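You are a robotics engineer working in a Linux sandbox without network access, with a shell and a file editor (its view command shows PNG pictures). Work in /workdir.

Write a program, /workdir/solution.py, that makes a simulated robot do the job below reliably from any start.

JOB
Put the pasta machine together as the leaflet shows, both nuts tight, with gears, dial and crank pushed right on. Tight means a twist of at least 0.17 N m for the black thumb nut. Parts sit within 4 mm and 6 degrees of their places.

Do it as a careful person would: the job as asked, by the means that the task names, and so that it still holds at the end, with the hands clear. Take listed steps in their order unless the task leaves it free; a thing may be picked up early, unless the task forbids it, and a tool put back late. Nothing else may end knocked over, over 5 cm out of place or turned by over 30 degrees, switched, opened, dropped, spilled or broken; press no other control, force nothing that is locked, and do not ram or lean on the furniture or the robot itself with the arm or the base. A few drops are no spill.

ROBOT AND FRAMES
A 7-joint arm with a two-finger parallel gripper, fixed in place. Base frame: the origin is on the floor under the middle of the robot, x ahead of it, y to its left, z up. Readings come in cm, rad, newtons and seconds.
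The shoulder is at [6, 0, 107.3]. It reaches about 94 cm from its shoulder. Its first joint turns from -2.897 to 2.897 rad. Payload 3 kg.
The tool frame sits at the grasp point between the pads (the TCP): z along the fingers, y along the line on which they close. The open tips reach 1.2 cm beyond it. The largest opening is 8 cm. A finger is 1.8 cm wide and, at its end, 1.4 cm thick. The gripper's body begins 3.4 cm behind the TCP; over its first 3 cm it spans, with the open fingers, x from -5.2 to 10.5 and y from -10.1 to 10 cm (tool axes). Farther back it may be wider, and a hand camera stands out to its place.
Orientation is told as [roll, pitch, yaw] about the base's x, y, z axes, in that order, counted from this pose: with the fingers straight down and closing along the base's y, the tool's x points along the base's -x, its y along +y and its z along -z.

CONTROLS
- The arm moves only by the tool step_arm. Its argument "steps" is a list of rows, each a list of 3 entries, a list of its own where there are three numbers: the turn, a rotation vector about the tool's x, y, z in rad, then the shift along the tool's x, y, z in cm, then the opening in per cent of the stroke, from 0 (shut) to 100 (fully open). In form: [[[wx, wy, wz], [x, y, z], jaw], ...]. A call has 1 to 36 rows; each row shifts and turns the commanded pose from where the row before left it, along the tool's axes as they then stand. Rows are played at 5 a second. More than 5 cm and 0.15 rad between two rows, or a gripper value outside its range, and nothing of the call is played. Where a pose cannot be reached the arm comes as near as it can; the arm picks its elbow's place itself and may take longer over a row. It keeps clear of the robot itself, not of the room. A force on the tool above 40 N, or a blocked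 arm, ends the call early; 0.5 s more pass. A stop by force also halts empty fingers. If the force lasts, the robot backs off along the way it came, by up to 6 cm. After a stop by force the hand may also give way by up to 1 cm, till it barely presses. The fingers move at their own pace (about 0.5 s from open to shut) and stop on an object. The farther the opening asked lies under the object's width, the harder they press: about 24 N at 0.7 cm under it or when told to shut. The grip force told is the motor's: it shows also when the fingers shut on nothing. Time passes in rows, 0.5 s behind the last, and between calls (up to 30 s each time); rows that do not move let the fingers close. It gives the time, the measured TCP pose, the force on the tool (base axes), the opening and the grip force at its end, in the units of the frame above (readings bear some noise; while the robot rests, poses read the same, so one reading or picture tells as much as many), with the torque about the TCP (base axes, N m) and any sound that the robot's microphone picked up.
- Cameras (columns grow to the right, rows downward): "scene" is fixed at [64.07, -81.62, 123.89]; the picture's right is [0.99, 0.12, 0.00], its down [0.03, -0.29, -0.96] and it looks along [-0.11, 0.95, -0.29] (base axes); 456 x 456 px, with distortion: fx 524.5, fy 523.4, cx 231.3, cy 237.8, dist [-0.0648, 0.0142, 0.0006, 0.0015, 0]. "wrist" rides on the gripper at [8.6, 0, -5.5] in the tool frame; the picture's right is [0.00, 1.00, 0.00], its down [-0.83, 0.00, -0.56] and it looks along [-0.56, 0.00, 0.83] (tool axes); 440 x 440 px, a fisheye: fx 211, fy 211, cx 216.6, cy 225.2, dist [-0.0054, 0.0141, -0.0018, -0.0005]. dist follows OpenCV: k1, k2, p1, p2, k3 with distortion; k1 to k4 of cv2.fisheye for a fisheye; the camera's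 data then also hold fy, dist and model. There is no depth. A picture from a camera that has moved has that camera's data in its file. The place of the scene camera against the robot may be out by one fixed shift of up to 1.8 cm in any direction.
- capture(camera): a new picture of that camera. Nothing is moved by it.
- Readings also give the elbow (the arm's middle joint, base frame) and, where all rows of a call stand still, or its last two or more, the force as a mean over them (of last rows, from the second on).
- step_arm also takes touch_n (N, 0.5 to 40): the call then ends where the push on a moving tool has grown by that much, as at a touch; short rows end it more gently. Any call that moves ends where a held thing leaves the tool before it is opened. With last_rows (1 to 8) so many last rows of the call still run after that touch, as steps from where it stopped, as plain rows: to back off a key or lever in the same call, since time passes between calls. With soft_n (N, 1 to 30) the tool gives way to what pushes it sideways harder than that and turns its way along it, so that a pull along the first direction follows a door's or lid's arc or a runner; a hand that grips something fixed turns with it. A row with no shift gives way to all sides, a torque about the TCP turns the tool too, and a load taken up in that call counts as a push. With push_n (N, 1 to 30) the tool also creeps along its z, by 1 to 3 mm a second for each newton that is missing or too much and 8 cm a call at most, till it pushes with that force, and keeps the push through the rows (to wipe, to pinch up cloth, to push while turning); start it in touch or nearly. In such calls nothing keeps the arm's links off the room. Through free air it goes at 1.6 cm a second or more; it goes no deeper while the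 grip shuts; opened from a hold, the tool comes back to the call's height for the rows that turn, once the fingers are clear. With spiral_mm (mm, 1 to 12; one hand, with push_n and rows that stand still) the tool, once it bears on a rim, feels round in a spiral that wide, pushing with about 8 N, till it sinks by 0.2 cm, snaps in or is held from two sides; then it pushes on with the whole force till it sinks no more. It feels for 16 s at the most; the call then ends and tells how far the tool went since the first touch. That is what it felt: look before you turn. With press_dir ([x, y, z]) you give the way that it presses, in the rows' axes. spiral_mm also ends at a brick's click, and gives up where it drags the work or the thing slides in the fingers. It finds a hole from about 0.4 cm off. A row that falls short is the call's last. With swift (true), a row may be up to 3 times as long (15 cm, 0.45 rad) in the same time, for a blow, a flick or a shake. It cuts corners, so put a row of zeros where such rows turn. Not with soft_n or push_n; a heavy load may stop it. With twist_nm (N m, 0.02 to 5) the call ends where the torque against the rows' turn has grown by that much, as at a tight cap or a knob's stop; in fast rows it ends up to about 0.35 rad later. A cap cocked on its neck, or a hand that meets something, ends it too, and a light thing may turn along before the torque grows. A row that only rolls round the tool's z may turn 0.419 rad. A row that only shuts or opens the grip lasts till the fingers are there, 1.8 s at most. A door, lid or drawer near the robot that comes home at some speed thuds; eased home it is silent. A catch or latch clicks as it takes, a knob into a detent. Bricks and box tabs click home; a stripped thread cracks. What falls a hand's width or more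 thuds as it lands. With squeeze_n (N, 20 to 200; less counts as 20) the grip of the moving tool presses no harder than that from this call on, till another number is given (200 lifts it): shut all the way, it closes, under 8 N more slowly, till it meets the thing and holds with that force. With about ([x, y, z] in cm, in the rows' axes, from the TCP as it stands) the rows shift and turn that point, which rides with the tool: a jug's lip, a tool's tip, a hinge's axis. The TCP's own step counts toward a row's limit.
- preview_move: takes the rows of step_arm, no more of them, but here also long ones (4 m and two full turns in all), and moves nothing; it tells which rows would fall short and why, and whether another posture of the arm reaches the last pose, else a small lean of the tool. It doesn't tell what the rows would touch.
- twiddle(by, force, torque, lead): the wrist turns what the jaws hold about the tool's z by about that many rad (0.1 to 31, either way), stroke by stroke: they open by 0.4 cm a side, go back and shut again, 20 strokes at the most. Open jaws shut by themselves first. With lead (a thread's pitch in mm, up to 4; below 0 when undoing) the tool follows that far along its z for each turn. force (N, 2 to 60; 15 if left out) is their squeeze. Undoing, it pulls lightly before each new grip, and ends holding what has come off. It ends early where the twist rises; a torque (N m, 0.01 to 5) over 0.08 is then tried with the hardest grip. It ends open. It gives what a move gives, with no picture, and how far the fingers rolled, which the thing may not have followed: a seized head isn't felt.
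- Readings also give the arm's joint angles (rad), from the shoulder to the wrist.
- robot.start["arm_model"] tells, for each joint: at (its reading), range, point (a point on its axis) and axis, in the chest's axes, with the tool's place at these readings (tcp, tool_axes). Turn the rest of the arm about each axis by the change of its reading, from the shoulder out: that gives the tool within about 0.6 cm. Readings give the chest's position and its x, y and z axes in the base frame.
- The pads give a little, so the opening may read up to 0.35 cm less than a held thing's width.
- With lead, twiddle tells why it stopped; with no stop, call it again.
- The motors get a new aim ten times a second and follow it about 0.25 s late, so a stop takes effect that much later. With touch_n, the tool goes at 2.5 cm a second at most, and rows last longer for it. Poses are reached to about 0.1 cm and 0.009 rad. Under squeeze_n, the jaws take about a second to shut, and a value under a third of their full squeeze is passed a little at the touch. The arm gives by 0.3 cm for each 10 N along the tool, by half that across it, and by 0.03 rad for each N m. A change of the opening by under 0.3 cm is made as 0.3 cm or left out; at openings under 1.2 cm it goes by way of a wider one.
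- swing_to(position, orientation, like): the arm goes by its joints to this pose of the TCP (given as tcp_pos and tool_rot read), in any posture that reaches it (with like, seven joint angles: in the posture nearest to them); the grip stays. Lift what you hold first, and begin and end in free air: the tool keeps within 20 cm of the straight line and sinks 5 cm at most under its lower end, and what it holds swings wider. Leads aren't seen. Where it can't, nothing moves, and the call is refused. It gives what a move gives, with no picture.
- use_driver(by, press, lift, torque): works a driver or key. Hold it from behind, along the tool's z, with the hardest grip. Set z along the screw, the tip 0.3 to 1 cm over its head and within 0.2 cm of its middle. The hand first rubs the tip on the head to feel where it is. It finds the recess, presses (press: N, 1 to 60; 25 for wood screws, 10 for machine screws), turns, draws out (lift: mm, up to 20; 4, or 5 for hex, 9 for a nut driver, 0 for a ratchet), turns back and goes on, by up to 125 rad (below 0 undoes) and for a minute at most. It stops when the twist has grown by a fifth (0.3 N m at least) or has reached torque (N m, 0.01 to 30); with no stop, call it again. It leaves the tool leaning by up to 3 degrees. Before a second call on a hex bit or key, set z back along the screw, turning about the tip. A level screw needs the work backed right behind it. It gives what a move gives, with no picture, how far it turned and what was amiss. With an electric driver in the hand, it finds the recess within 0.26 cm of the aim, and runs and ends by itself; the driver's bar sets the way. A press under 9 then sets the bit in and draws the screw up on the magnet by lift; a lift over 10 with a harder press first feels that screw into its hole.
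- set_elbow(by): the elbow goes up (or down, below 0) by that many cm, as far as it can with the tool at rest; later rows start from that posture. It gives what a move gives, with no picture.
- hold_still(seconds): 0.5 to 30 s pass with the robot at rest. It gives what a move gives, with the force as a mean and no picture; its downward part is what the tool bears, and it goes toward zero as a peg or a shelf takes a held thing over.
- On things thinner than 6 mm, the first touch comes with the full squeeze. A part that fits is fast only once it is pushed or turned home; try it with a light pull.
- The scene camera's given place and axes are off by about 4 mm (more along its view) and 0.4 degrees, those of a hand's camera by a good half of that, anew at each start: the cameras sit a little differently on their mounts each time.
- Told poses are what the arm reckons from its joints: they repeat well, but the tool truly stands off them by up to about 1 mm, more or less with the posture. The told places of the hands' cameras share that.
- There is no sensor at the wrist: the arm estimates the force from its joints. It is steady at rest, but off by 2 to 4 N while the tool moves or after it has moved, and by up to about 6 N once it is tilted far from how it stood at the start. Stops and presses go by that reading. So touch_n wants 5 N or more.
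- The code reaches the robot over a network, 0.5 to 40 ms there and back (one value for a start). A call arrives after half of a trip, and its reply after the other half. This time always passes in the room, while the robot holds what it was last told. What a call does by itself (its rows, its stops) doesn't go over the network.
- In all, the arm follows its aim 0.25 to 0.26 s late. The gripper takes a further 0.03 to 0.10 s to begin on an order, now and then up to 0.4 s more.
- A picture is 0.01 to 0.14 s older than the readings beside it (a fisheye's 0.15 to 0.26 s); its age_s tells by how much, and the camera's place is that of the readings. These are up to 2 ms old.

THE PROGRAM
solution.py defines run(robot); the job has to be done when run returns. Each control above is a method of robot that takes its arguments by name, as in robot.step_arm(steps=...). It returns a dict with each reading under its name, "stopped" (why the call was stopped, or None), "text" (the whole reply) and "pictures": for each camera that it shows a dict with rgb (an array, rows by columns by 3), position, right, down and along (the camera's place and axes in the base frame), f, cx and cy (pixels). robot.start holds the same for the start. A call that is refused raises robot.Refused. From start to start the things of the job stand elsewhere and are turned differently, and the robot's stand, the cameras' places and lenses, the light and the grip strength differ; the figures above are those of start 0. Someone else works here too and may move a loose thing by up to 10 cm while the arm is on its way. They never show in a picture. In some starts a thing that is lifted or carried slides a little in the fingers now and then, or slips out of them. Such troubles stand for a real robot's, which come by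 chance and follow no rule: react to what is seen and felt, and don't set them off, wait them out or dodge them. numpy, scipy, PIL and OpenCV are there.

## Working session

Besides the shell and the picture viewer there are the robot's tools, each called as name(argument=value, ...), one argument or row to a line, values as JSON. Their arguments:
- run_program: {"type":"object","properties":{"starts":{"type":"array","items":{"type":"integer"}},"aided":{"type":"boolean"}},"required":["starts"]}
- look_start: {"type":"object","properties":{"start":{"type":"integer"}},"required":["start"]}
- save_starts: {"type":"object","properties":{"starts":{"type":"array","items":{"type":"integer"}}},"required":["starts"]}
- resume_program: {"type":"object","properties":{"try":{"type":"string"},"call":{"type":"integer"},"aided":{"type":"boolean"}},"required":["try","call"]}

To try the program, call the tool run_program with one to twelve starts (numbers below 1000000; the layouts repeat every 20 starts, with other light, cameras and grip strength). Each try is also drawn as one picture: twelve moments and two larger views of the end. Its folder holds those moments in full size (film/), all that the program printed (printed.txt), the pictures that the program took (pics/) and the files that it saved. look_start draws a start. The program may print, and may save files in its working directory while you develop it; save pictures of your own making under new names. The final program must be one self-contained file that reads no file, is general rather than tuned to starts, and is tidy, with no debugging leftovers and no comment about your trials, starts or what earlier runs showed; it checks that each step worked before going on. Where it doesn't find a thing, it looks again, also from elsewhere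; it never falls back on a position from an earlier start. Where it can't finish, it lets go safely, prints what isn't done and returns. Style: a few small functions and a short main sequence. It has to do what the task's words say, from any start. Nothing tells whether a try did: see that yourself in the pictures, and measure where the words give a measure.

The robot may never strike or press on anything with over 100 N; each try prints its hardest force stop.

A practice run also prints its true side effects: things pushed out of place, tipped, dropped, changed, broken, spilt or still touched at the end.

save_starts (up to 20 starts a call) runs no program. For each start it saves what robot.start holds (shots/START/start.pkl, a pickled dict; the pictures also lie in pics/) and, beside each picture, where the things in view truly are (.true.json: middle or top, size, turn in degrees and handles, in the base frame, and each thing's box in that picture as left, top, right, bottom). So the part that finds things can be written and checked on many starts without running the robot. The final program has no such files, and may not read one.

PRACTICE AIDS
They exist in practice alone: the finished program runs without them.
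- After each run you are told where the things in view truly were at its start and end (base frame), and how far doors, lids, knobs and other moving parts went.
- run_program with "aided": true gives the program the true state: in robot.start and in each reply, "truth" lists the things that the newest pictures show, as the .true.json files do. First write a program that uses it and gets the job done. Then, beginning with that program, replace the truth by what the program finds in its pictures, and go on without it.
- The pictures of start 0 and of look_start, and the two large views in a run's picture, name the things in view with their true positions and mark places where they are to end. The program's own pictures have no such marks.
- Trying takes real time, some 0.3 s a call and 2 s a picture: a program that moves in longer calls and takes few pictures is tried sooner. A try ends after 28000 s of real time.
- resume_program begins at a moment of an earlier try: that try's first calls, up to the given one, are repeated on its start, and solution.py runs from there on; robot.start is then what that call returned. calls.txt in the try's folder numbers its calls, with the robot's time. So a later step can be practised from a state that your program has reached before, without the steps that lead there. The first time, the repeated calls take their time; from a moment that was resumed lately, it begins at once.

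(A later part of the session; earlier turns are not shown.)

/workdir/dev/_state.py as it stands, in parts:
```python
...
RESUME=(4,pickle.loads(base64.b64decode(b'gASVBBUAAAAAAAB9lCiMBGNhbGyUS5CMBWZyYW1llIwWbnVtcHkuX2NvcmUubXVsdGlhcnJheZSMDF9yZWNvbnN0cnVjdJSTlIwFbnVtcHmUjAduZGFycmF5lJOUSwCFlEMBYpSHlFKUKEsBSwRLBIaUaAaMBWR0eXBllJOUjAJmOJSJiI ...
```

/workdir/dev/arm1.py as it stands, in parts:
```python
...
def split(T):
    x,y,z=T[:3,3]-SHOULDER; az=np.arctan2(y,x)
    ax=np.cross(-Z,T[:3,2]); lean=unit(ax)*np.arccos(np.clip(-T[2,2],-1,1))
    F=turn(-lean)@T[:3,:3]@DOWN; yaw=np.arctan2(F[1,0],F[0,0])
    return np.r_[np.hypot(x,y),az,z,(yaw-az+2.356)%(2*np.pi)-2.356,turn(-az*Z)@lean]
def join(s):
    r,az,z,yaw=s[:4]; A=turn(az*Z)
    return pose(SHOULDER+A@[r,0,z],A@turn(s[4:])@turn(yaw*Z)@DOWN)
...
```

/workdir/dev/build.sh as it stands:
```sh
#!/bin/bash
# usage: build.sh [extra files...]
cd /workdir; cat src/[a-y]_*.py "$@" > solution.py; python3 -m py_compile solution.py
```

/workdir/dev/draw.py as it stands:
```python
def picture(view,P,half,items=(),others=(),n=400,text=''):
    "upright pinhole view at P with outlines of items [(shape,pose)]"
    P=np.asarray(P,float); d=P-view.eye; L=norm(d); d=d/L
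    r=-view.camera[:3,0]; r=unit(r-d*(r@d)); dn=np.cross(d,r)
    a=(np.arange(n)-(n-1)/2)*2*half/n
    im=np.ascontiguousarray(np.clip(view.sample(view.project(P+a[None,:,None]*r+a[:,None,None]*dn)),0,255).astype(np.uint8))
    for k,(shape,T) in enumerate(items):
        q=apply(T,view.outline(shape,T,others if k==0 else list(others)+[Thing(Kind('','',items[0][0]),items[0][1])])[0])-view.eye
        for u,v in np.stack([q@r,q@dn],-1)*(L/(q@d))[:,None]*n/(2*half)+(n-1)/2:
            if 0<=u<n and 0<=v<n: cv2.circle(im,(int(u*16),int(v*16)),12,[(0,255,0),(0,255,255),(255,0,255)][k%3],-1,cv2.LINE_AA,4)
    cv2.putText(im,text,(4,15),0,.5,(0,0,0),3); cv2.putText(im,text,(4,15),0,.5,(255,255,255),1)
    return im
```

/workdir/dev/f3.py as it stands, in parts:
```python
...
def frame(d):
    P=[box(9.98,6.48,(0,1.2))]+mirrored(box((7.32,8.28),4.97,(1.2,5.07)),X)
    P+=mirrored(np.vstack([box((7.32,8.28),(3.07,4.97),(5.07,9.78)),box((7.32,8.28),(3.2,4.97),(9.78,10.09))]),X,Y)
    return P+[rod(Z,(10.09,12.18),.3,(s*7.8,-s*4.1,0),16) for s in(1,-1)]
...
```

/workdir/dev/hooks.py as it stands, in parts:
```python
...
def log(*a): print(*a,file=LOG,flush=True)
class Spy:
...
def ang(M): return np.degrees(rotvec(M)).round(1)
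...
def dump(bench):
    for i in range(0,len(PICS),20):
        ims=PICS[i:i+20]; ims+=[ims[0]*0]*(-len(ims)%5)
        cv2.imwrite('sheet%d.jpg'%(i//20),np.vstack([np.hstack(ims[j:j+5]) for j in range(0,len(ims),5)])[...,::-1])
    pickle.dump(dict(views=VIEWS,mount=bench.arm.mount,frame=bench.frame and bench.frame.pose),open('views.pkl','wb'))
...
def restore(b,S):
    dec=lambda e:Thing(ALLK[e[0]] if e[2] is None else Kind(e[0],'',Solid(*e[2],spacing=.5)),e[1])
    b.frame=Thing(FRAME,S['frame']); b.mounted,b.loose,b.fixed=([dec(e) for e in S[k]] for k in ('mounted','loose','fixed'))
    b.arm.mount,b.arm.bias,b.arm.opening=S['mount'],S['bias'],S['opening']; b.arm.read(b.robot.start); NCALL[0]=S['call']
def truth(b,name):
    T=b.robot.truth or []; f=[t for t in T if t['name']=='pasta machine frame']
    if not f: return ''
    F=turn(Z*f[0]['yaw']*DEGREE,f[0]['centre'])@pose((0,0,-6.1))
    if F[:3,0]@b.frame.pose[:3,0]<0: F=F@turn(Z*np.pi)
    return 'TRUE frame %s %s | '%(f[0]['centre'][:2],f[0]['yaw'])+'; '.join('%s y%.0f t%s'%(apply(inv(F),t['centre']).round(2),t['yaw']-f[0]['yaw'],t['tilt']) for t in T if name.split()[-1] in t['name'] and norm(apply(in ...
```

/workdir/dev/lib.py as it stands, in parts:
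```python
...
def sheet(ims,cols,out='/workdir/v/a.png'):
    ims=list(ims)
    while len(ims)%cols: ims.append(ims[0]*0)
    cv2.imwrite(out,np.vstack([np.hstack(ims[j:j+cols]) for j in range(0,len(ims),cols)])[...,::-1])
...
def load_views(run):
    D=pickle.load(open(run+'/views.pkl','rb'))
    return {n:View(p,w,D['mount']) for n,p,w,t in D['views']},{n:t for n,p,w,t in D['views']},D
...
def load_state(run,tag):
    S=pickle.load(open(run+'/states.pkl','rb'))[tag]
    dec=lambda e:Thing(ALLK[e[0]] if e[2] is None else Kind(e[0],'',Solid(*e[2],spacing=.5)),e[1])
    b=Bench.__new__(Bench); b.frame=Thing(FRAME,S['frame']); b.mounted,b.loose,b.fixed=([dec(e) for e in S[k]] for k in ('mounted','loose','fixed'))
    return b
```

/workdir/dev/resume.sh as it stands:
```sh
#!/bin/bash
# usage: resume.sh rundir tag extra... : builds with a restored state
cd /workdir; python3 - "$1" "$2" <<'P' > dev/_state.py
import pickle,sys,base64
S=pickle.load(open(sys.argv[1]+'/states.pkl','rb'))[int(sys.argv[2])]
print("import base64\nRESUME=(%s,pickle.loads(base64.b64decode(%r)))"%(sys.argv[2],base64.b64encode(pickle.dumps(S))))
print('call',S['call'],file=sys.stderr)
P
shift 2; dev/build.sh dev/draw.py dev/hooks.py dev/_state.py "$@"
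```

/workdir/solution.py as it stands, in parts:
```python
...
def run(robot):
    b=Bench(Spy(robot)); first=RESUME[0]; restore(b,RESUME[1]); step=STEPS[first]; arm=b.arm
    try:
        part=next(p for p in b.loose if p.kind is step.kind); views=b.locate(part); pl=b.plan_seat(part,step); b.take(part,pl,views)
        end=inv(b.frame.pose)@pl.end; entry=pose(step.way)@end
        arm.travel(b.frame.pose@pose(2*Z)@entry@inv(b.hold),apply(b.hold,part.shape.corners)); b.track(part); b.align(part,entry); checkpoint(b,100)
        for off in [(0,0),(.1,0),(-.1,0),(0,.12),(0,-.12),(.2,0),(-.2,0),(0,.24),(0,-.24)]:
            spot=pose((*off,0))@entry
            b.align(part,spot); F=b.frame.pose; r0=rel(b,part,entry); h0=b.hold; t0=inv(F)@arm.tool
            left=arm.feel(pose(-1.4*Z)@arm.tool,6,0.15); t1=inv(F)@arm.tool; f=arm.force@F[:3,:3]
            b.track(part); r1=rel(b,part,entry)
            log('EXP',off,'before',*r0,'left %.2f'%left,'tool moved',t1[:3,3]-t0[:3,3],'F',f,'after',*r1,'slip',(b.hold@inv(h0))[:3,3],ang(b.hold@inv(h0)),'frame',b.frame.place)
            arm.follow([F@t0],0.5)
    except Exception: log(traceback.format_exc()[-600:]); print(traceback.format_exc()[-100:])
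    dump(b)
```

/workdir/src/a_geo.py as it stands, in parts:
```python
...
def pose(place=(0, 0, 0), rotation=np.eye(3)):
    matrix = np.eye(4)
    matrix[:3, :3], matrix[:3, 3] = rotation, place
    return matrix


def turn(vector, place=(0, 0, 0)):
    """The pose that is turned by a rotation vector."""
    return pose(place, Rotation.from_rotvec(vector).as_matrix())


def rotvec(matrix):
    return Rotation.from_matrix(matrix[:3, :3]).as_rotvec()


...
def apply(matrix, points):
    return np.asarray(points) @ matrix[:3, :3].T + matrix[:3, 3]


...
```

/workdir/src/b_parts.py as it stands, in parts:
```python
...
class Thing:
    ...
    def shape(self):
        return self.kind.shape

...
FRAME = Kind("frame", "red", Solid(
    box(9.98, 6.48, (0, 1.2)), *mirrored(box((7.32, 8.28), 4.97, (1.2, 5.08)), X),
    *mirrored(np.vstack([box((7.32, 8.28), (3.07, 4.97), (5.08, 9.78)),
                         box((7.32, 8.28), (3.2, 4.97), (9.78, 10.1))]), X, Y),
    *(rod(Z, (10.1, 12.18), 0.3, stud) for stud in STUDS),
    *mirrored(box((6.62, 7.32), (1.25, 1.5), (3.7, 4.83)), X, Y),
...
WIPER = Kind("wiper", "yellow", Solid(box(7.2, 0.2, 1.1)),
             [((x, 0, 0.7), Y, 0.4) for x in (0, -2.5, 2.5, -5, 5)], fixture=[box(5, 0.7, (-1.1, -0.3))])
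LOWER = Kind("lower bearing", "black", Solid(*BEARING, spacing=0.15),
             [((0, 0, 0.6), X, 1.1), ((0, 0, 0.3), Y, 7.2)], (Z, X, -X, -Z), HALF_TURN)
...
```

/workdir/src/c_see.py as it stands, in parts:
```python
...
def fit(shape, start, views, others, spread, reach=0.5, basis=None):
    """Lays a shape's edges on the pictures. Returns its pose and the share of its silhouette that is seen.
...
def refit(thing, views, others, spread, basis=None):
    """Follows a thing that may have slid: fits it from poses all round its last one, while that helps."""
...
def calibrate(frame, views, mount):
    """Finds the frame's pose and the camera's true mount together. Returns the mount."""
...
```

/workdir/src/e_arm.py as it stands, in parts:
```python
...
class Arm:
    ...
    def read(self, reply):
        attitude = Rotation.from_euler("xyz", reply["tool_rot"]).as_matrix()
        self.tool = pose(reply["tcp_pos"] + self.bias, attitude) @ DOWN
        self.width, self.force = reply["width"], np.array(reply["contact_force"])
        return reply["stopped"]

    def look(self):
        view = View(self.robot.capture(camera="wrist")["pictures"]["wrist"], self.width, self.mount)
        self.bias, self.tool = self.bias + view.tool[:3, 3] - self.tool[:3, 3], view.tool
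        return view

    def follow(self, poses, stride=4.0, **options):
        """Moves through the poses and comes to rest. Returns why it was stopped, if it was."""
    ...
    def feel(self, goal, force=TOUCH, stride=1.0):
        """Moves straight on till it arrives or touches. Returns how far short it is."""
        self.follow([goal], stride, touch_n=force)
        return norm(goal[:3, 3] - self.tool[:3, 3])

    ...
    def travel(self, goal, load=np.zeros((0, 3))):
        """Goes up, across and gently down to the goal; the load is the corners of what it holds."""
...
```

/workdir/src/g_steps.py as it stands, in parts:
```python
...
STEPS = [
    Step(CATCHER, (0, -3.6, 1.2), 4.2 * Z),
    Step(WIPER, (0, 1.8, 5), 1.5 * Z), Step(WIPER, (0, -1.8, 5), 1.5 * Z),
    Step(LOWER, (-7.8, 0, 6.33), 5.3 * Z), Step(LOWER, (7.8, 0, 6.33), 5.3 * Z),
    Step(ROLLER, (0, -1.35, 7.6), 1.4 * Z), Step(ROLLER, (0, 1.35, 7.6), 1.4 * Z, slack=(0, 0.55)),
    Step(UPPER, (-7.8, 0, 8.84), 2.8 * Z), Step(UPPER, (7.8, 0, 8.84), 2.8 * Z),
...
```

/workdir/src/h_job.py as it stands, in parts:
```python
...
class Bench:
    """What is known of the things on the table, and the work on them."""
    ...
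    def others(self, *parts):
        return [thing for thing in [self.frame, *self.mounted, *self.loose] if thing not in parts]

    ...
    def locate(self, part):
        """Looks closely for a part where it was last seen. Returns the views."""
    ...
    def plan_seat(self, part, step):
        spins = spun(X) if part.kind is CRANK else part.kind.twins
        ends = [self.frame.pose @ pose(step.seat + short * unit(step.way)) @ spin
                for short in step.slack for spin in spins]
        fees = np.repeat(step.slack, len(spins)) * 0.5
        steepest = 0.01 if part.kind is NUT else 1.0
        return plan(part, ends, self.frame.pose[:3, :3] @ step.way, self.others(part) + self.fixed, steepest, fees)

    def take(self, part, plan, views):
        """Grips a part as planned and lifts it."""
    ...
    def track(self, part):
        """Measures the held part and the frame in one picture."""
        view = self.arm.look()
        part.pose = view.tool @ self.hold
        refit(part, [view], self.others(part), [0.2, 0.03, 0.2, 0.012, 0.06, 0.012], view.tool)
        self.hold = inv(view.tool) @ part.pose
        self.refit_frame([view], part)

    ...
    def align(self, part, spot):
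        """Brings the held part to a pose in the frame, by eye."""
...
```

```bash
cd /workdir; grep -E "track|locate" runs/015_start23/log.txt | tr -s ' ' | head -8; cat > dev/u1.py <<'E'
exec(open('/workdir/dev/lib.py').read())
V,T,D=load_views('runs/015_start23'); b=load_state('runs/015_start23',100); F=b.frame.pose
V4,T4,D4=load_views('runs/014_start23'); V2,T2,D2=load_views('runs/012_start23')
print(list(V)); print(list(V4))
part=[p for p in b.loose if p.kind is LOWER][0]
hold=inv(V[160].tool)@part.pose if 160 in V else None
sp=[.2,.2,.2,.01,.01,.02]
for name,vs in [('65',[V2[65]]),('81-94',[V4[n] for n in V4 if 81<=n<=94]),('109-122',[V4[n] for n in V4 if 109<=n<=122]),('137-143',[V4[n] for n in V4 if 137<=n<=143]),('158-162',[V4[n] for n in V4 if 158<=n<=162]),('loc',[V4[n] for n in (125,127,146,148)]),('all',[V2[65]]+[V4[n] for n in (81,89,109,117,137,139,158,162,125,146)])]:
    P,s=fit(FRAME.shape,F,vs,b.mounted,sp,.3); P,s=fit(FRAME.shape,P,vs,b.mounted,sp,.2); L=inv(F)@P; print(name,L[:3,3],np.degrees(rotvec(L)),s)
print(F[:3,3])
n=[k for k in V if k>158][1]; v=V[n]; part.pose=v.tool@inv(V[[k for k in V if k>158][0]].tool)@part.pose
refit(part,[v],b.others(part),[0.2, 0.03, 0.2, 0.012, 0.06, 0.012],v.tool)
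sheet([picture(v,apply(F,(7.8,-1,9)),6,[(part.shape,part.pose),(FRAME.shape,P)],b.mounted,n=1000,text=str(n))],1)
E
OMP_NUM_THREADS=1 python3 dev/u1.py
```

```text
 locate lower bearing [31.57 46.65 76.77] tilt 1.0
 track lower bearing [ 7.86 0.21 13.48] [-0.4 0.1 0.3] hold [-0.11 0. 0.99] frame [52.01 31.96 74.52] sc 0.85 0.67
 track lower bearing [ 7.81 -0.06 11.62] [-0.1 -0.1 0.4] hold [-0.11 0. 1.01] frame [51.98 31.97 74.54] sc 0.83 0.67
 track lower bearing [ 7.85 0.06 11.59] [-0.1 -0. -0. ] hold [-0.12 0. 1.01] frame [52. 31.94 74.54] sc 0.83 0.73
 track lower bearing [ 7.76 0.19 10.23] [ 0.6 -0.1 0. ] hold [-0.13 0. 0.98] frame [51.98 31.97 74.55] sc 0.77 0.71
 track lower bearing [ 7.88 0.01 11.65] [-0.6 0.2 -0. ] hold [-0.12 0. 1.01] frame [51.99 31.95 74.54] sc 0.82 0.78
 track lower bearing [ 7.86 0.01 11.28] [3.7 0. 0. ] hold [-0.14 0.01 0.83] frame [52.03 31.96 74.54] sc 0.66 0.76
 track lower bearing [ 7.7 -0.01 11.49] [-3.6 0.4 0.2] hold [-0.11 0.01 1. ] frame [52. 31.95 74.56] sc 0.86 0.74
[146, 148, 151, 158, 160, 163, 165, 168, 170, 173, 175, 177, 180, 182, 184, 186, 189, 192, 194, 196, 198, 201, 203, 206, 208, 210, 213, 215, 217, 220, 222, 224, 226, 229]
[69, 71, 74, 81, 83, 85, 87, 89, 94, 97, 99, 102, 109, 111, 113, 115, 117, 122, 125, 127, 130, 137, 139, 143, 146, 148, 151, 158, 160, 162, 166, 169, 171, 174, 181]
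65 [-0.002  0.166  0.04 ] [ 0.637 -0.032  0.065] 0.8667232276121786
81-94 [0.02  0.099 0.   ] [ 0.176  0.158 -0.015] 0.8895858990157568
109-122 [0.007 0.096 0.01 ] [0.148 0.175 0.034] 0.8925035148797549
137-143 [ 0.035  0.081 -0.03 ] [-0.246  0.003  0.204] 0.780917342181008
158-162 [0.042 0.034 0.027] [ 0.391 -0.21  -0.072] 0.6500473528213373
loc [-0.099  0.054 -0.031] [-0.457  0.086 -0.211] 0.5269657196681572
all [ 0.016  0.099 -0.   ] [0.168 0.12  0.08 ] 0.720431919609198
[51.981 31.972 74.538]
```

View /workdir/v/a.png

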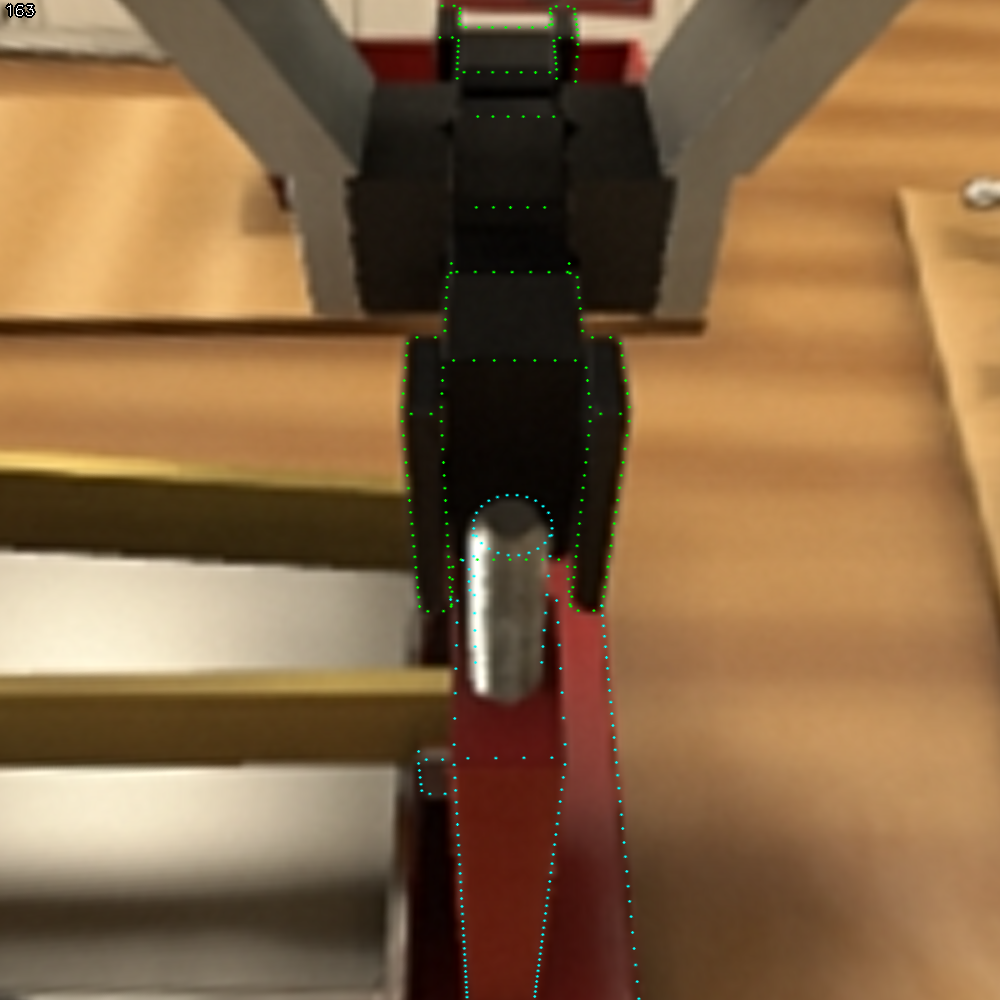

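```bash
cd /workdir; cat > dev/x3.py <<'E'
def rel(b,part,goal):
    L=inv(b.frame.pose)@part.pose; return L[:3,3]-goal[:3,3],ang(L@inv(goal))
def run(robot):
    b=Bench(Spy(robot)); restore(b,RESUME[1]); step=STEPS[4]; arm=b.arm
    try:
        part=[p for p in b.loose if p.kind is step.kind][0]; b.hold=inv(arm.tool)@part.pose
        entry=pose(step.way)@pose(step.seat); F=b.frame.pose=b.frame.pose@pose((0,.13,0))
        home=F@entry@inv(b.hold)
        for off,mm,pn in [((0,-.2),3,8),((.15,0),3,8),((-.15,.25),4,8),((0,0),3,8),((.1,-.25),4,5)]:
            arm.follow([pose(F[:3,:3]@(*off,0))@home]); t0=inv(F)@arm.tool
            left=arm.feel(pose(-.8*Z)@arm.tool,6,0.15)
            d=robot.step_arm(steps=[[[0,0,0],[0,0,0],0]]*3,push_n=pn,spiral_mm=mm); arm.read(d); NCALL[0]+=1
            t1=inv(F)@arm.tool; h0=b.hold; view=arm.look(); part.pose=view.tool@b.hold
            refit(part,[view],b.others(part),[0.2, 0.03, 0.2, 0.012, 0.06, 0.012],view.tool); h=inv(view.tool)@part.pose
            log('EXP',off,'left %.2f'%left,'tool',t1[:3,3]-(inv(F)@home)[:3,3],ang(t1@inv(t0)),'F',arm.force@F[:3,:3],'t',d['clock'],'slip',(h@inv(h0))[:3,3],ang(h@inv(h0)),d['stopped'],truth(b,'lower bearing'))
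            if off==(0,-.2): log('EXP',d['text'][:900])
            arm.follow([pose(Z*(home[2,3]-arm.tool[2,3]))@arm.tool],0.5)
    except Exception: log(traceback.format_exc()[-600:]); print(traceback.format_exc()[-100:])
    dump(b)
E
dev/resume.sh runs/015_start23 100 dev/x3.py
```

```text
call 161
```

resume_program(
  try="runs/015_start23",
  call=161,
  aided=true,
)

```text
start 23: the program ran to its end; ended at 483 s after 25 calls; force stops 0; side effects: none; picture: runs/016_start23/film.png
truly, at the start (base frame, cm): pasta machine frame middle [51.8, 31.6, 80.6], turned -45.0 degrees; lower bearing middle [27.2, 49.9, 76.5], turned -37.0 degrees; upper bearing middle [12.2, 56.2, 76.5], turned -24.0 degrees; roller wiper middle [36.1, 65.1, 76.4], turned -37.0 degrees; pasta roller middle [80.7, 16.0, 76.9], turned -141.0 degrees; brass gear middle [62.3, 11.3, 76.9], turned 124.0 degrees; lower bearing middle [31.6, 46.6, 76.5], turned -37.0 degrees; upper bearing middle [33.4, 57.4, 76.5], turned -43.0 degrees; roller wiper middle [39.2, 69.1, 76.4], turned -37.0 degrees; pasta roller middle [85.4, 19.7, 76.9], turned -141.0 degrees; brass gear middle [65.9, 6.5, 76.9], turned 124.0 degrees; thickness dial middle [20.4, 53.1, 77.2], turned 146.0 degrees; pasta crank middle [24.5, 61.9, 76.9], turned -127.0 degrees; roller cover middle [72.7, 12.5, 76.4], turned -53.0 degrees; feed hopper middle [70.4, 40.7, 77.2], turned -45.0 degrees; flour catcher middle [58.7, 52.3, 76.6], turned -45.0 degrees
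truly, at the end (base frame, cm): pasta machine frame middle [52.1, 32.0, 80.6], turned -45.0 degrees; lower bearing middle [46.6, 37.5, 82.9], turned -45.0 degrees; upper bearing middle [12.2, 56.2, 76.5], turned -24.0 degrees; roller wiper middle [50.8, 30.8, 79.4], turned -45.0 degrees; pasta roller middle [80.7, 16.0, 76.9], turned -141.0 degrees; brass gear middle [62.3, 11.3, 76.9], turned 124.0 degrees; lower bearing middle [31.6, 46.6, 76.5], turned -37.0 degrees; upper bearing middle [33.3, 57.4, 76.5], turned -43.0 degrees; roller wiper middle [53.2, 33.5, 80.0], turned -46.0 degrees; pasta roller middle [85.4, 19.7, 76.9], turned -141.0 degrees; brass gear middle [65.9, 6.5, 76.9], turned 124.0 degrees; thickness dial middle [20.4, 53.1, 77.2], turned 56.0 degrees; pasta crank middle [24.4, 61.8, 76.9], turned -127.0 degrees; roller cover middle [72.7, 12.5, 76.4], turned -53.0 degrees; feed hopper middle [70.4, 40.7, 77.2], turned -45.0 degrees; flour catcher middle [51.8, 31.6, 77.0], turned -45.0 degrees
```

```bash
cd /workdir; grep -v "^   [0-9]" runs/016_start23/log.txt | tr -s ' '
```

```text
EXP (0, -0.2) left 0.03 tool [-0.37 -0.27 -6.52] [-0.2 -0.2 3.3] F [ 2.25 -1.72 7.7 ] t 370.4 slip [-0.15 -0.03 -0.36] [ 0.2 -0.9 -0.8] None TRUE frame [52.1, 32.0] -45.0 | [-7.78 0. 8.4 ] y0 t2
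EXP clock: 370.4
tcp_pos: [57.05, 26.5, 80.71]
tool_rot: [-0.003, -0.005, 0.838]
contact_force: [0.4, -2.8, 7.7]
mean force: [3.19, -0.99, 5.88]
wrist_torque: [0.01, 0.57, -0.14]
width: 0.0
grasp_force: 23.1
joint angles: [-0.18, 0.641, 0.639, 2.082, -0.663, 0.62, 0.082]
elbow: [30.71, 0.5, 128.69]
joints allow a turn about the tool's z of: [3.142, -4.014]
the tool went since the first touch: [-0.46, 0.18, 0.0]
chest position: [-0.01, -0.01, 107.3]
chest axes: [[1.0, 0.0, 0.0002], [0.0, 1.0, 0.0001], [-0.0002, -0.0001, 1.0]]
EXP (0.15, 0) left 0.04 tool [-0.58 -0.19 -6.48] [ 0.1 -0.1 -2.4] F [5.86 0.74 9.11] t 398.1 slip [-0.77 0.02 -0.03] [-0.4 -1.9 0.5] None TRUE frame [52.1, 32.0] -45.0 | [-7.78 0. 8.4 ] y0 t2
EXP (-0.15, 0.25) left 0.02 tool [-0.96 -0.34 -6.56] [ 0.1 -0.5 -2.6] F [ 7.4 -3.65 8.1 ] t 421.4 slip [ 0.32 -0.01 0.02] [ 0. 0.7 -0.2] None TRUE frame [52.1, 32.0] -45.0 | [-7.78 0. 8.4 ] y0 t2
EXP (0, 0) left 0.02 tool [-0.39 -0.27 -6.53] [ 0.2 -0.2 -1.2] F [4.75 3.44 4.21] t 449.1 slip [0.47 0.01 0.05] [-0.1 0.4 0.3] None TRUE frame [52.1, 32.0] -45.0 | [-7.78 0. 8.4 ] y0 t3
EXP (0.1, -0.25) left 0.08 tool [-0.12 -0.74 -6.51] [-0.2 -0.2 -3.9] F [6.59 3.29 4.41] t 478.9 slip [0.07 0.01 0.4 ] [-0.1 0.1 0.4] None TRUE frame [52.1, 32.0] -45.0 | [-7.78 0. 8.4 ] y0 t3
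```

```bash
cd /workdir; for r in 014 015 016; do echo $r; wc -l runs/${r}_start23/calls.txt; sed -n '143,164p' runs/${r}_start23/calls.txt | awk '{printf "%s:%s:%s ",$1,$2,substr($4,1,4)}'; echo; done; head -20 runs/015_start23/log.txt | cut -c1-120; head -4 runs/016_start23/log.txt | cut -c1-150
```

```text
014
182 runs/014_start23/calls.txt
143:307.1:capt 144:308.6:hold 145:314.4:step 146:314.4:capt 147:317.1:step 148:317.1:capt 149:324.4:step 150:329.1:step 151:329.1:capt 152:331.3:step 153:332.6:step 154:334.3:step 155:336.0:step 156:340.6:step 157:342.6:step 158:342.6:capt 159:344.8:step 160:344.8:capt 161:346.3:step 162:346.3:capt 163:348.5:step 164:349.4:step 
015
230 runs/015_start23/calls.txt
143:307.7:capt 144:309.3:hold 145:315.0:step 146:315.1:capt 147:317.8:step 148:317.8:capt 149:325.2:step 150:329.8:step 151:329.8:capt 152:332.1:step 153:333.3:step 154:335.1:step 155:336.6:step 156:341.1:step 157:343.2:step 158:343.2:capt 159:345.3:step 160:345.3:capt 161:346.7:hold 162:347.8:step 163:347.8:capt 164:351.1:step 
016
186 runs/016_start23/calls.txt
143:307.7:capt 144:309.3:hold 145:315.0:step 146:315.1:capt 147:317.8:step 148:317.8:capt 149:325.2:step 150:329.8:step 151:329.8:capt 152:332.1:step 153:333.3:step 154:335.1:step 155:336.6:step 156:341.1:step 157:343.1:step 158:343.2:capt 159:345.3:step 160:345.3:capt 161:346.6:hold 162:347.8:step 163:349.9:step 164:370.4:step 
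   145 t315 26  [35.73 39.35 91.45] F [ 3.6 -0.8  0.7] w 8.0 0.0 
   147 t318 11  [28.11 54.77 91.55] F [ 3.9 -1.7 -0.8] w 8.0 0.0 
 locate lower bearing [31.57 46.65 76.77] tilt 1.0
 plan lower bearing w 1.1 tcp in part [-0.   0.   0.9] picktilt 1 room 1.00 lean [-0.  0.] cam [ 0. -1.] end [7.8  0.   
   149 t325 9  [31.54 46.52 90.85] F [ 2.  -0.2  0.5] w 3.12 0.0 
   150 t330 12 8 [31.47 46.46 81.52] F [ 1.9 -0.7  0.4] w 3.12 0.1 
   152 t332 6 8 [31.59 46.62 78.38] F [ 2.6 -1.4 -0.2] w 3.12 0.0 
   153 t333 3 8 [31.55 46.63 77.57] F [ 1.5 -1.6 -1. ] w 3.12 0.0 
   154 t335 5  [31.56 46.63 77.52] F [ 3.3 -0.5 -1.6] w 1.04 31.0 
   155 t337 5  [31.6  46.61 80.56] F [ 3.  -0.7 -1.5] w 1.04 31.2 
   156 t341 20  [57.76 26.57 91.78] F [ 3.7 -1.3 -0.6] w 1.04 31.6 
   157 t343 5 8 [57.72 26.46 88.95] F [3.9 0.5 0.2] w 1.04 31.2 
 track lower bearing [ 7.86  0.21 13.48] [-0.4  0.1  0.3] hold [-0.11  0.    0.99] frame [52.01 31.96 74.52] sc 0.85 0.6
   159 t345 4 8 [57.49 26.28 87.1 ] F [ 5.1 -0.9 -1.7] w 1.04 31.1 
 track lower bearing [ 7.81 -0.06 11.62] [-0.1 -0.1  0.4] hold [-0.11  0.    1.01] frame [51.98 31.97 74.54] sc 0.83 0.6
CHECKPOINT 100 161
   162 t348 3 8 [57.57 26.33 87.1 ] F [ 4.9 -0.9  0.4] w 1.04 31.0 
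 track lower bearing [ 7.85  0.06 11.59] [-0.1 -0.  -0. ] hold [-0.12  0.    1.01] frame [52.   31.94 74.54] sc 0.83 0.7
   164 t351 12 6 [57.61 26.48 85.71] F [ 6.4  1.5 -0.4] w 1.04 30.8 
 track lower bearing [ 7.76  0.19 10.23] [ 0.6 -0.1  0. ] hold [-0.13  0.    0.98] frame [51.98 31.97 74.55] sc 0.77 0.7
   162 t348 3  [57.48 26.32 87.22] F [ 4.7 -1.1  0.2] w 0.0 23.3 
   163 t350 8 6 [57.45 26.31 86.43] F [ 0.7  0.4 -3.1] w 0.0 23.6 
EXP (0, -0.2) left 0.03 tool [-0.37 -0.27 -6.52] [-0.2 -0.2  3.3] F [ 2.25 -1.72  7.7 ] t 370.4 slip [-0.15 -0.03 -0.36] [ 0.2 -0.9 -0.8] None TRUE fr
EXP clock: 370.4
```

```bash
cd /workdir; python3 - <<'E'
p='dev/x3.py'; s=open(p).read()
s=s.replace("""b.hold=inv(arm.tool)@part.pose
        entry=pose(step.way)@pose(step.seat); F=b.frame.pose=b.frame.pose@pose((0,.13,0))
""","""views=b.locate(part); pl=b.plan_seat(part,step); b.take(part,pl,views)
        entry=pose(step.way)@inv(b.frame.pose)@pl.end
        arm.travel(b.frame.pose@pose(2*Z)@entry@inv(b.hold),apply(b.hold,part.shape.corners)); b.track(part); b.align(part,entry)
        F=b.frame.pose=b.frame.pose@pose((0,.15,0))
""").replace("if off==(0,-.2): log('EXP',d['text'][:900])","log('EXP',[l for l in d['text'].split('\\n')[4:] if not l.startswith(('chest','joint','elbow','width','grasp'))])")
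open(p,'w').write(s)
E
dev/resume.sh runs/014_start23 4 dev/x3.py
```

```text
call 144
```

resume_program(
  try="runs/014_start23",
  call=144,
  aided=true,
)

```text
start 23: the program ran to its end; ended at 425 s after 41 calls; force stops 0; side effects: pm low1 is still touched; picture: runs/017_start23/film.png
truly, at the start (base frame, cm): pasta machine frame middle [51.8, 31.6, 80.6], turned -45.0 degrees; lower bearing middle [27.2, 49.9, 76.5], turned -37.0 degrees; upper bearing middle [12.2, 56.2, 76.5], turned -24.0 degrees; roller wiper middle [36.1, 65.1, 76.4], turned -37.0 degrees; pasta roller middle [80.7, 16.0, 76.9], turned -141.0 degrees; brass gear middle [62.3, 11.3, 76.9], turned 124.0 degrees; lower bearing middle [31.6, 46.6, 76.5], turned -37.0 degrees; upper bearing middle [33.4, 57.4, 76.5], turned -43.0 degrees; roller wiper middle [39.2, 69.1, 76.4], turned -37.0 degrees; pasta roller middle [85.4, 19.7, 76.9], turned -141.0 degrees; brass gear middle [65.9, 6.5, 76.9], turned 124.0 degrees; thickness dial middle [20.4, 53.1, 77.2], turned 146.0 degrees; pasta crank middle [24.5, 61.9, 76.9], turned -127.0 degrees; roller cover middle [72.7, 12.5, 76.4], turned -53.0 degrees; feed hopper middle [70.4, 40.7, 77.2], turned -45.0 degrees; flour catcher middle [58.7, 52.3, 76.6], turned -45.0 degrees
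truly, at the end (base frame, cm): pasta machine frame middle [52.1, 31.9, 80.6], turned -46.0 degrees; lower bearing middle [46.6, 37.5, 82.9], turned -46.0 degrees; upper bearing middle [12.2, 56.2, 76.5], turned -24.0 degrees; roller wiper middle [50.8, 30.6, 79.4], turned -46.0 degrees; pasta roller middle [80.7, 16.0, 76.9], turned -141.0 degrees; brass gear middle [62.3, 11.3, 76.9], turned 124.0 degrees; lower bearing middle [57.5, 26.2, 86.2], turned -45.0 degrees; upper bearing middle [33.3, 57.4, 76.5], turned -43.0 degrees; roller wiper middle [53.2, 33.4, 80.0], turned -46.0 degrees; pasta roller middle [85.4, 19.7, 76.9], turned -141.0 degrees; brass gear middle [65.9, 6.5, 76.9], turned 124.0 degrees; thickness dial middle [20.4, 53.1, 77.2], turned 56.0 degrees; pasta crank middle [24.4, 61.8, 76.9], turned -127.0 degrees; roller cover middle [72.7, 12.5, 76.4], turned -53.0 degrees; feed hopper middle [70.4, 40.7, 77.2], turned -45.0 degrees; flour catcher middle [51.8, 31.6, 77.0], turned -46.0 degrees
```

```bash
cd /workdir; grep -v "^   [0-9]" runs/017_start23/log.txt | tr -s ' '
```

```text
 locate lower bearing [31.54 46.66 76.73] tilt 1.0
 plan lower bearing w 1.1 tcp in part [-0. 0. 0.9] picktilt 1 room 1.00 lean [-0. 0.] cam [ 0. -1.] end [7.8 0. 6.33]
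 track lower bearing [ 7.87 0.08 13.13] [ 0.7 -0.2 -0. ] hold [-0.1 -0. 1.33] frame [52.03 32.05 74.51] sc 0.84 0.76
 track lower bearing [ 7.81 -0.01 11.66] [ 0.2 0.2 -0. ] hold [-0.1 -0. 1.31] frame [52.03 32.04 74.53] sc 0.82 0.77
EXP (0, -0.2) left 0.04 tool [ 0. -0.18 -4.46] [-0.2 0.1 -0.6] F [0.6 2.25 0.1 ] t 366.1 slip [ 0.03 -0. -0. ] [0. 0.3 0. ] stopped in row 3: it sank and bears again, or is held from two sides; the commanded pose is now the measured one TRUE frame [52.1, 31.9] -45.0 | [-7.85 0.07 8.4 ] y0 t2; [ 7.71 -0.07 7.2 ] y0 t2
EXP ['mean force: [3.98, -0.47, 4.79]', 'wrist_torque: [-0.2, 0.3, -0.22]', 'the tool went since the first touch: [-0.05, -0.02, -0.01]', 'stopped in row 3: it sank and bears again, or is held from two sides; the commanded pose is now the measured one']
EXP (0.15, 0) left 0.43 tool [ 0.07 -0.17 -4.52] [-0.5 0.2 -0.6] F [2.07 1.74 0.1 ] t 376.9 slip [ 0. -0. -0.05] [-0.1 -1. 0. ] stopped in row 3: it sank and bears again, or is held from two sides; the commanded pose is now the measured one TRUE frame [52.1, 31.9] -45.0 | [-7.85 0.07 8.4 ] y0 t2; [7.78 0. 7.1 ] y0 t2
EXP ['mean force: [2.09, -0.35, 2.45]', 'wrist_torque: [-0.01, 0.45, -0.01]', 'the tool went since the first touch: [-0.2, -0.03, -4.09]', 'stopped in row 3: it sank and bears again, or is held from two sides; the commanded pose is now the measured one']
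EXP (-0.15, 0.25) left 0.50 tool [ 0.03 -0.3 -4.46] [-1.9 -0.1 -1. ] F [1.5 1.18 0.7 ] t 392.2 slip [0.01 0.01 0.01] [ 0.1 -1.2 -0.1] stopped in row 3: it sank and bears again, or is held from two sides; the commanded pose is now the measured one TRUE frame [52.1, 31.9] -46.0 | [-7.85 -0.07 8.4 ] y0 t2; [ 7.78 -0.01 7.2 ] y0 t1
EXP ['mean force: [2.99, -0.02, 4.37]', 'wrist_torque: [-0.01, 0.23, -0.16]', 'the tool went since the first touch: [-0.3, -0.52, -4.13]', 'stopped in row 3: it sank and bears again, or is held from two sides; the commanded pose is now the measured one']
EXP (0, 0) left 0.37 tool [ 0.04 -0.25 -5.31] [-2.5 -0.4 -1.2] F [ 3.77 1.43 -0.7 ] t 407.0 slip [-0.01 -0. 0.04] [ 0. -2.1 0.1] stopped in row 3: it sank and bears again, or is held from two sides; the commanded pose is now the measured one TRUE frame [52.1, 31.9] -46.0 | [-7.85 -0.07 8.4 ] y0 t2; [ 7.78 -0.01 6.3 ] y0 t1
EXP ['mean force: [2.99, 0.0, 3.17]', 'wrist_torque: [0.16, 0.47, -0.21]', 'the tool went since the first touch: [-0.21, -0.26, -4.91]', 'stopped in row 3: it sank and bears again, or is held from two sides; the commanded pose is now the measured one']
EXP (0.1, -0.25) left 0.09 tool [ 0.02 -0.34 -5.4 ] [-0.9 -1.1 -0.1] F [ 1.97 -0.59 -0.2 ] t 421.5 slip [-0.03 -0. 0.01] [-0.1 -1.5 0.3] stopped in row 3: it sank and bears again, or is held from two sides; the commanded pose is now the measured one TRUE frame [52.1, 31.9] -46.0 | [-7.85 -0.07 8.4 ] y0 t2; [ 7.78 -0.01 6.3 ] y1 t1
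EXP ['mean force: [2.69, -0.48, 1.21]', 'wrist_torque: [0.09, 0.13, -0.11]', 'the tool went since the first touch: [-0.05, 0.0, -4.67]', 'stopped in row 3: it sank and bears again, or is held from two sides; the commanded pose is now the measured one']
```

```bash
cd /workdir; cat > dev/u1.py <<'E'
exec(open('/workdir/dev/lib.py').read())
V4,T4,D4=load_views('runs/014_start23'); V2,T2,D2=load_views('runs/012_start23')
b=load_state('runs/014_start23',4); F=b.frame.pose
vs=[V2[65]]+[V4[n] for n in (81,89,109,117,137,139,158,162,125,146)]
F=turn(Z*rotvec(F)[2],F[:3,3])
F,s=fit(FRAME.shape,F,vs,b.mounted,[.2,.2,.2,1e-4,1e-4,.02],.3); print(F[:3,3],np.degrees(rotvec(F)))
held={k:WIPER for k in (81,83,85,87,89,109,111,113,115,117)}
for z in (F[2,3],74.47):
  for sz in (1e-3,.02):
    G=pose((0,0,z-F[2,3]))@F; print('z',z,sz)
    out=[]
    for n in (81,89,94,109,117,122,137,139,143,158,160,162,166,181):
        P,s=fit(FRAME.shape,G,[V4[n]],b.mounted,[.2,.2,sz,1e-4,1e-4,.02],.3); L=inv(F)@P; out.append('%d: %.2f %.2f %.2f %.2f'%(n,*L[:3,3],np.degrees(rotvec(L)[2])))
    print(' | '.join(out))
# joint recalibration with close views
fr=Thing(FRAME,F.copy()); m=calibrate(fr,vs,D4['mount']); print(fr.place,np.degrees(rotvec(fr.pose)),(inv(D4['mount'])@m)[:3,3],np.degrees(rotvec(inv(D4['mount'])@m)))
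E
OMP_NUM_THREADS=1 python3 dev/u1.py
```

```text
[52.076 32.019 74.52 ] [  0.001   0.001 -44.636]
z 74.51960223804376 0.001
81: 0.02 0.00 0.00 -0.10 | 89: -0.00 -0.01 -0.00 -0.08 | 94: -0.01 -0.01 0.00 -0.12 | 109: 0.00 -0.00 0.00 -0.10 | 117: 0.01 0.01 0.00 -0.02 | 122: -0.01 -0.01 0.00 -0.07 | 137: -0.01 0.01 -0.00 0.11 | 139: 0.01 0.01 -0.00 0.21 | 143: 0.01 -0.00 -0.00 0.15 | 158: -0.01 -0.06 0.00 0.07 | 160: -0.04 -0.08 0.00 -0.09 | 162: 0.00 -0.09 0.00 -0.06 | 166: -0.02 -0.07 0.00 -0.10 | 181: -0.03 -0.04 -0.00 -0.14
z 74.51960223804376 0.02
81: 0.02 0.00 0.00 -0.10 | 89: -0.00 -0.01 -0.00 -0.08 | 94: -0.01 -0.01 0.01 -0.13 | 109: 0.00 -0.00 0.01 -0.11 | 117: 0.01 0.01 0.01 -0.01 | 122: -0.01 -0.00 0.01 -0.06 | 137: -0.01 0.01 -0.01 0.11 | 139: 0.01 0.01 -0.00 0.21 | 143: 0.01 -0.00 -0.01 0.14 | 158: -0.00 -0.06 0.01 0.04 | 160: -0.04 -0.08 0.01 -0.10 | 162: 0.01 -0.09 0.00 -0.07 | 166: -0.02 -0.07 0.01 -0.10 | 181: -0.03 -0.04 -0.01 -0.13
z 74.47 0.001
81: 0.01 0.00 -0.05 -0.06 | 89: -0.00 -0.01 -0.05 -0.07 | 94: -0.01 -0.01 -0.05 -0.11 | 109: 0.00 0.00 -0.05 -0.04 | 117: 0.00 0.01 -0.05 -0.02 | 122: -0.01 -0.00 -0.05 -0.04 | 137: 0.00 0.00 -0.05 0.10 | 139: 0.03 0.00 -0.05 0.18 | 143: 0.02 -0.01 -0.05 0.11 | 158: -0.03 -0.04 -0.05 0.13 | 160: -0.04 -0.07 -0.05 -0.04 | 162: -0.00 -0.08 -0.05 -0.02 | 166: -0.03 -0.06 -0.05 -0.04 | 181: -0.03 -0.04 -0.05 -0.13
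z 74.47 0.02
81: 0.01 0.00 -0.04 -0.08 | 89: -0.00 -0.01 -0.03 -0.07 | 94: -0.01 -0.01 -0.04 -0.11 | 109: 0.00 0.00 -0.04 -0.05 | 117: 0.00 0.01 -0.03 -0.04 | 122: -0.01 -0.00 -0.04 -0.05 | 137: 0.00 0.00 -0.05 0.10 | 139: 0.03 0.00 -0.05 0.18 | 143: 0.02 -0.01 -0.05 0.12 | 158: -0.02 -0.04 -0.04 0.10 | 160: -0.04 -0.07 -0.03 -0.06 | 162: -0.00 -0.08 -0.03 -0.02 | 166: -0.03 -0.06 -0.03 -0.06 | 181: -0.03 -0.04 -0.05 -0.13
[52.066 32.016 74.387] [  0.048  -0.058 -45.21 ] [ 0.068 -0.008  0.132] [ 0.314 -0.219  0.442]
```

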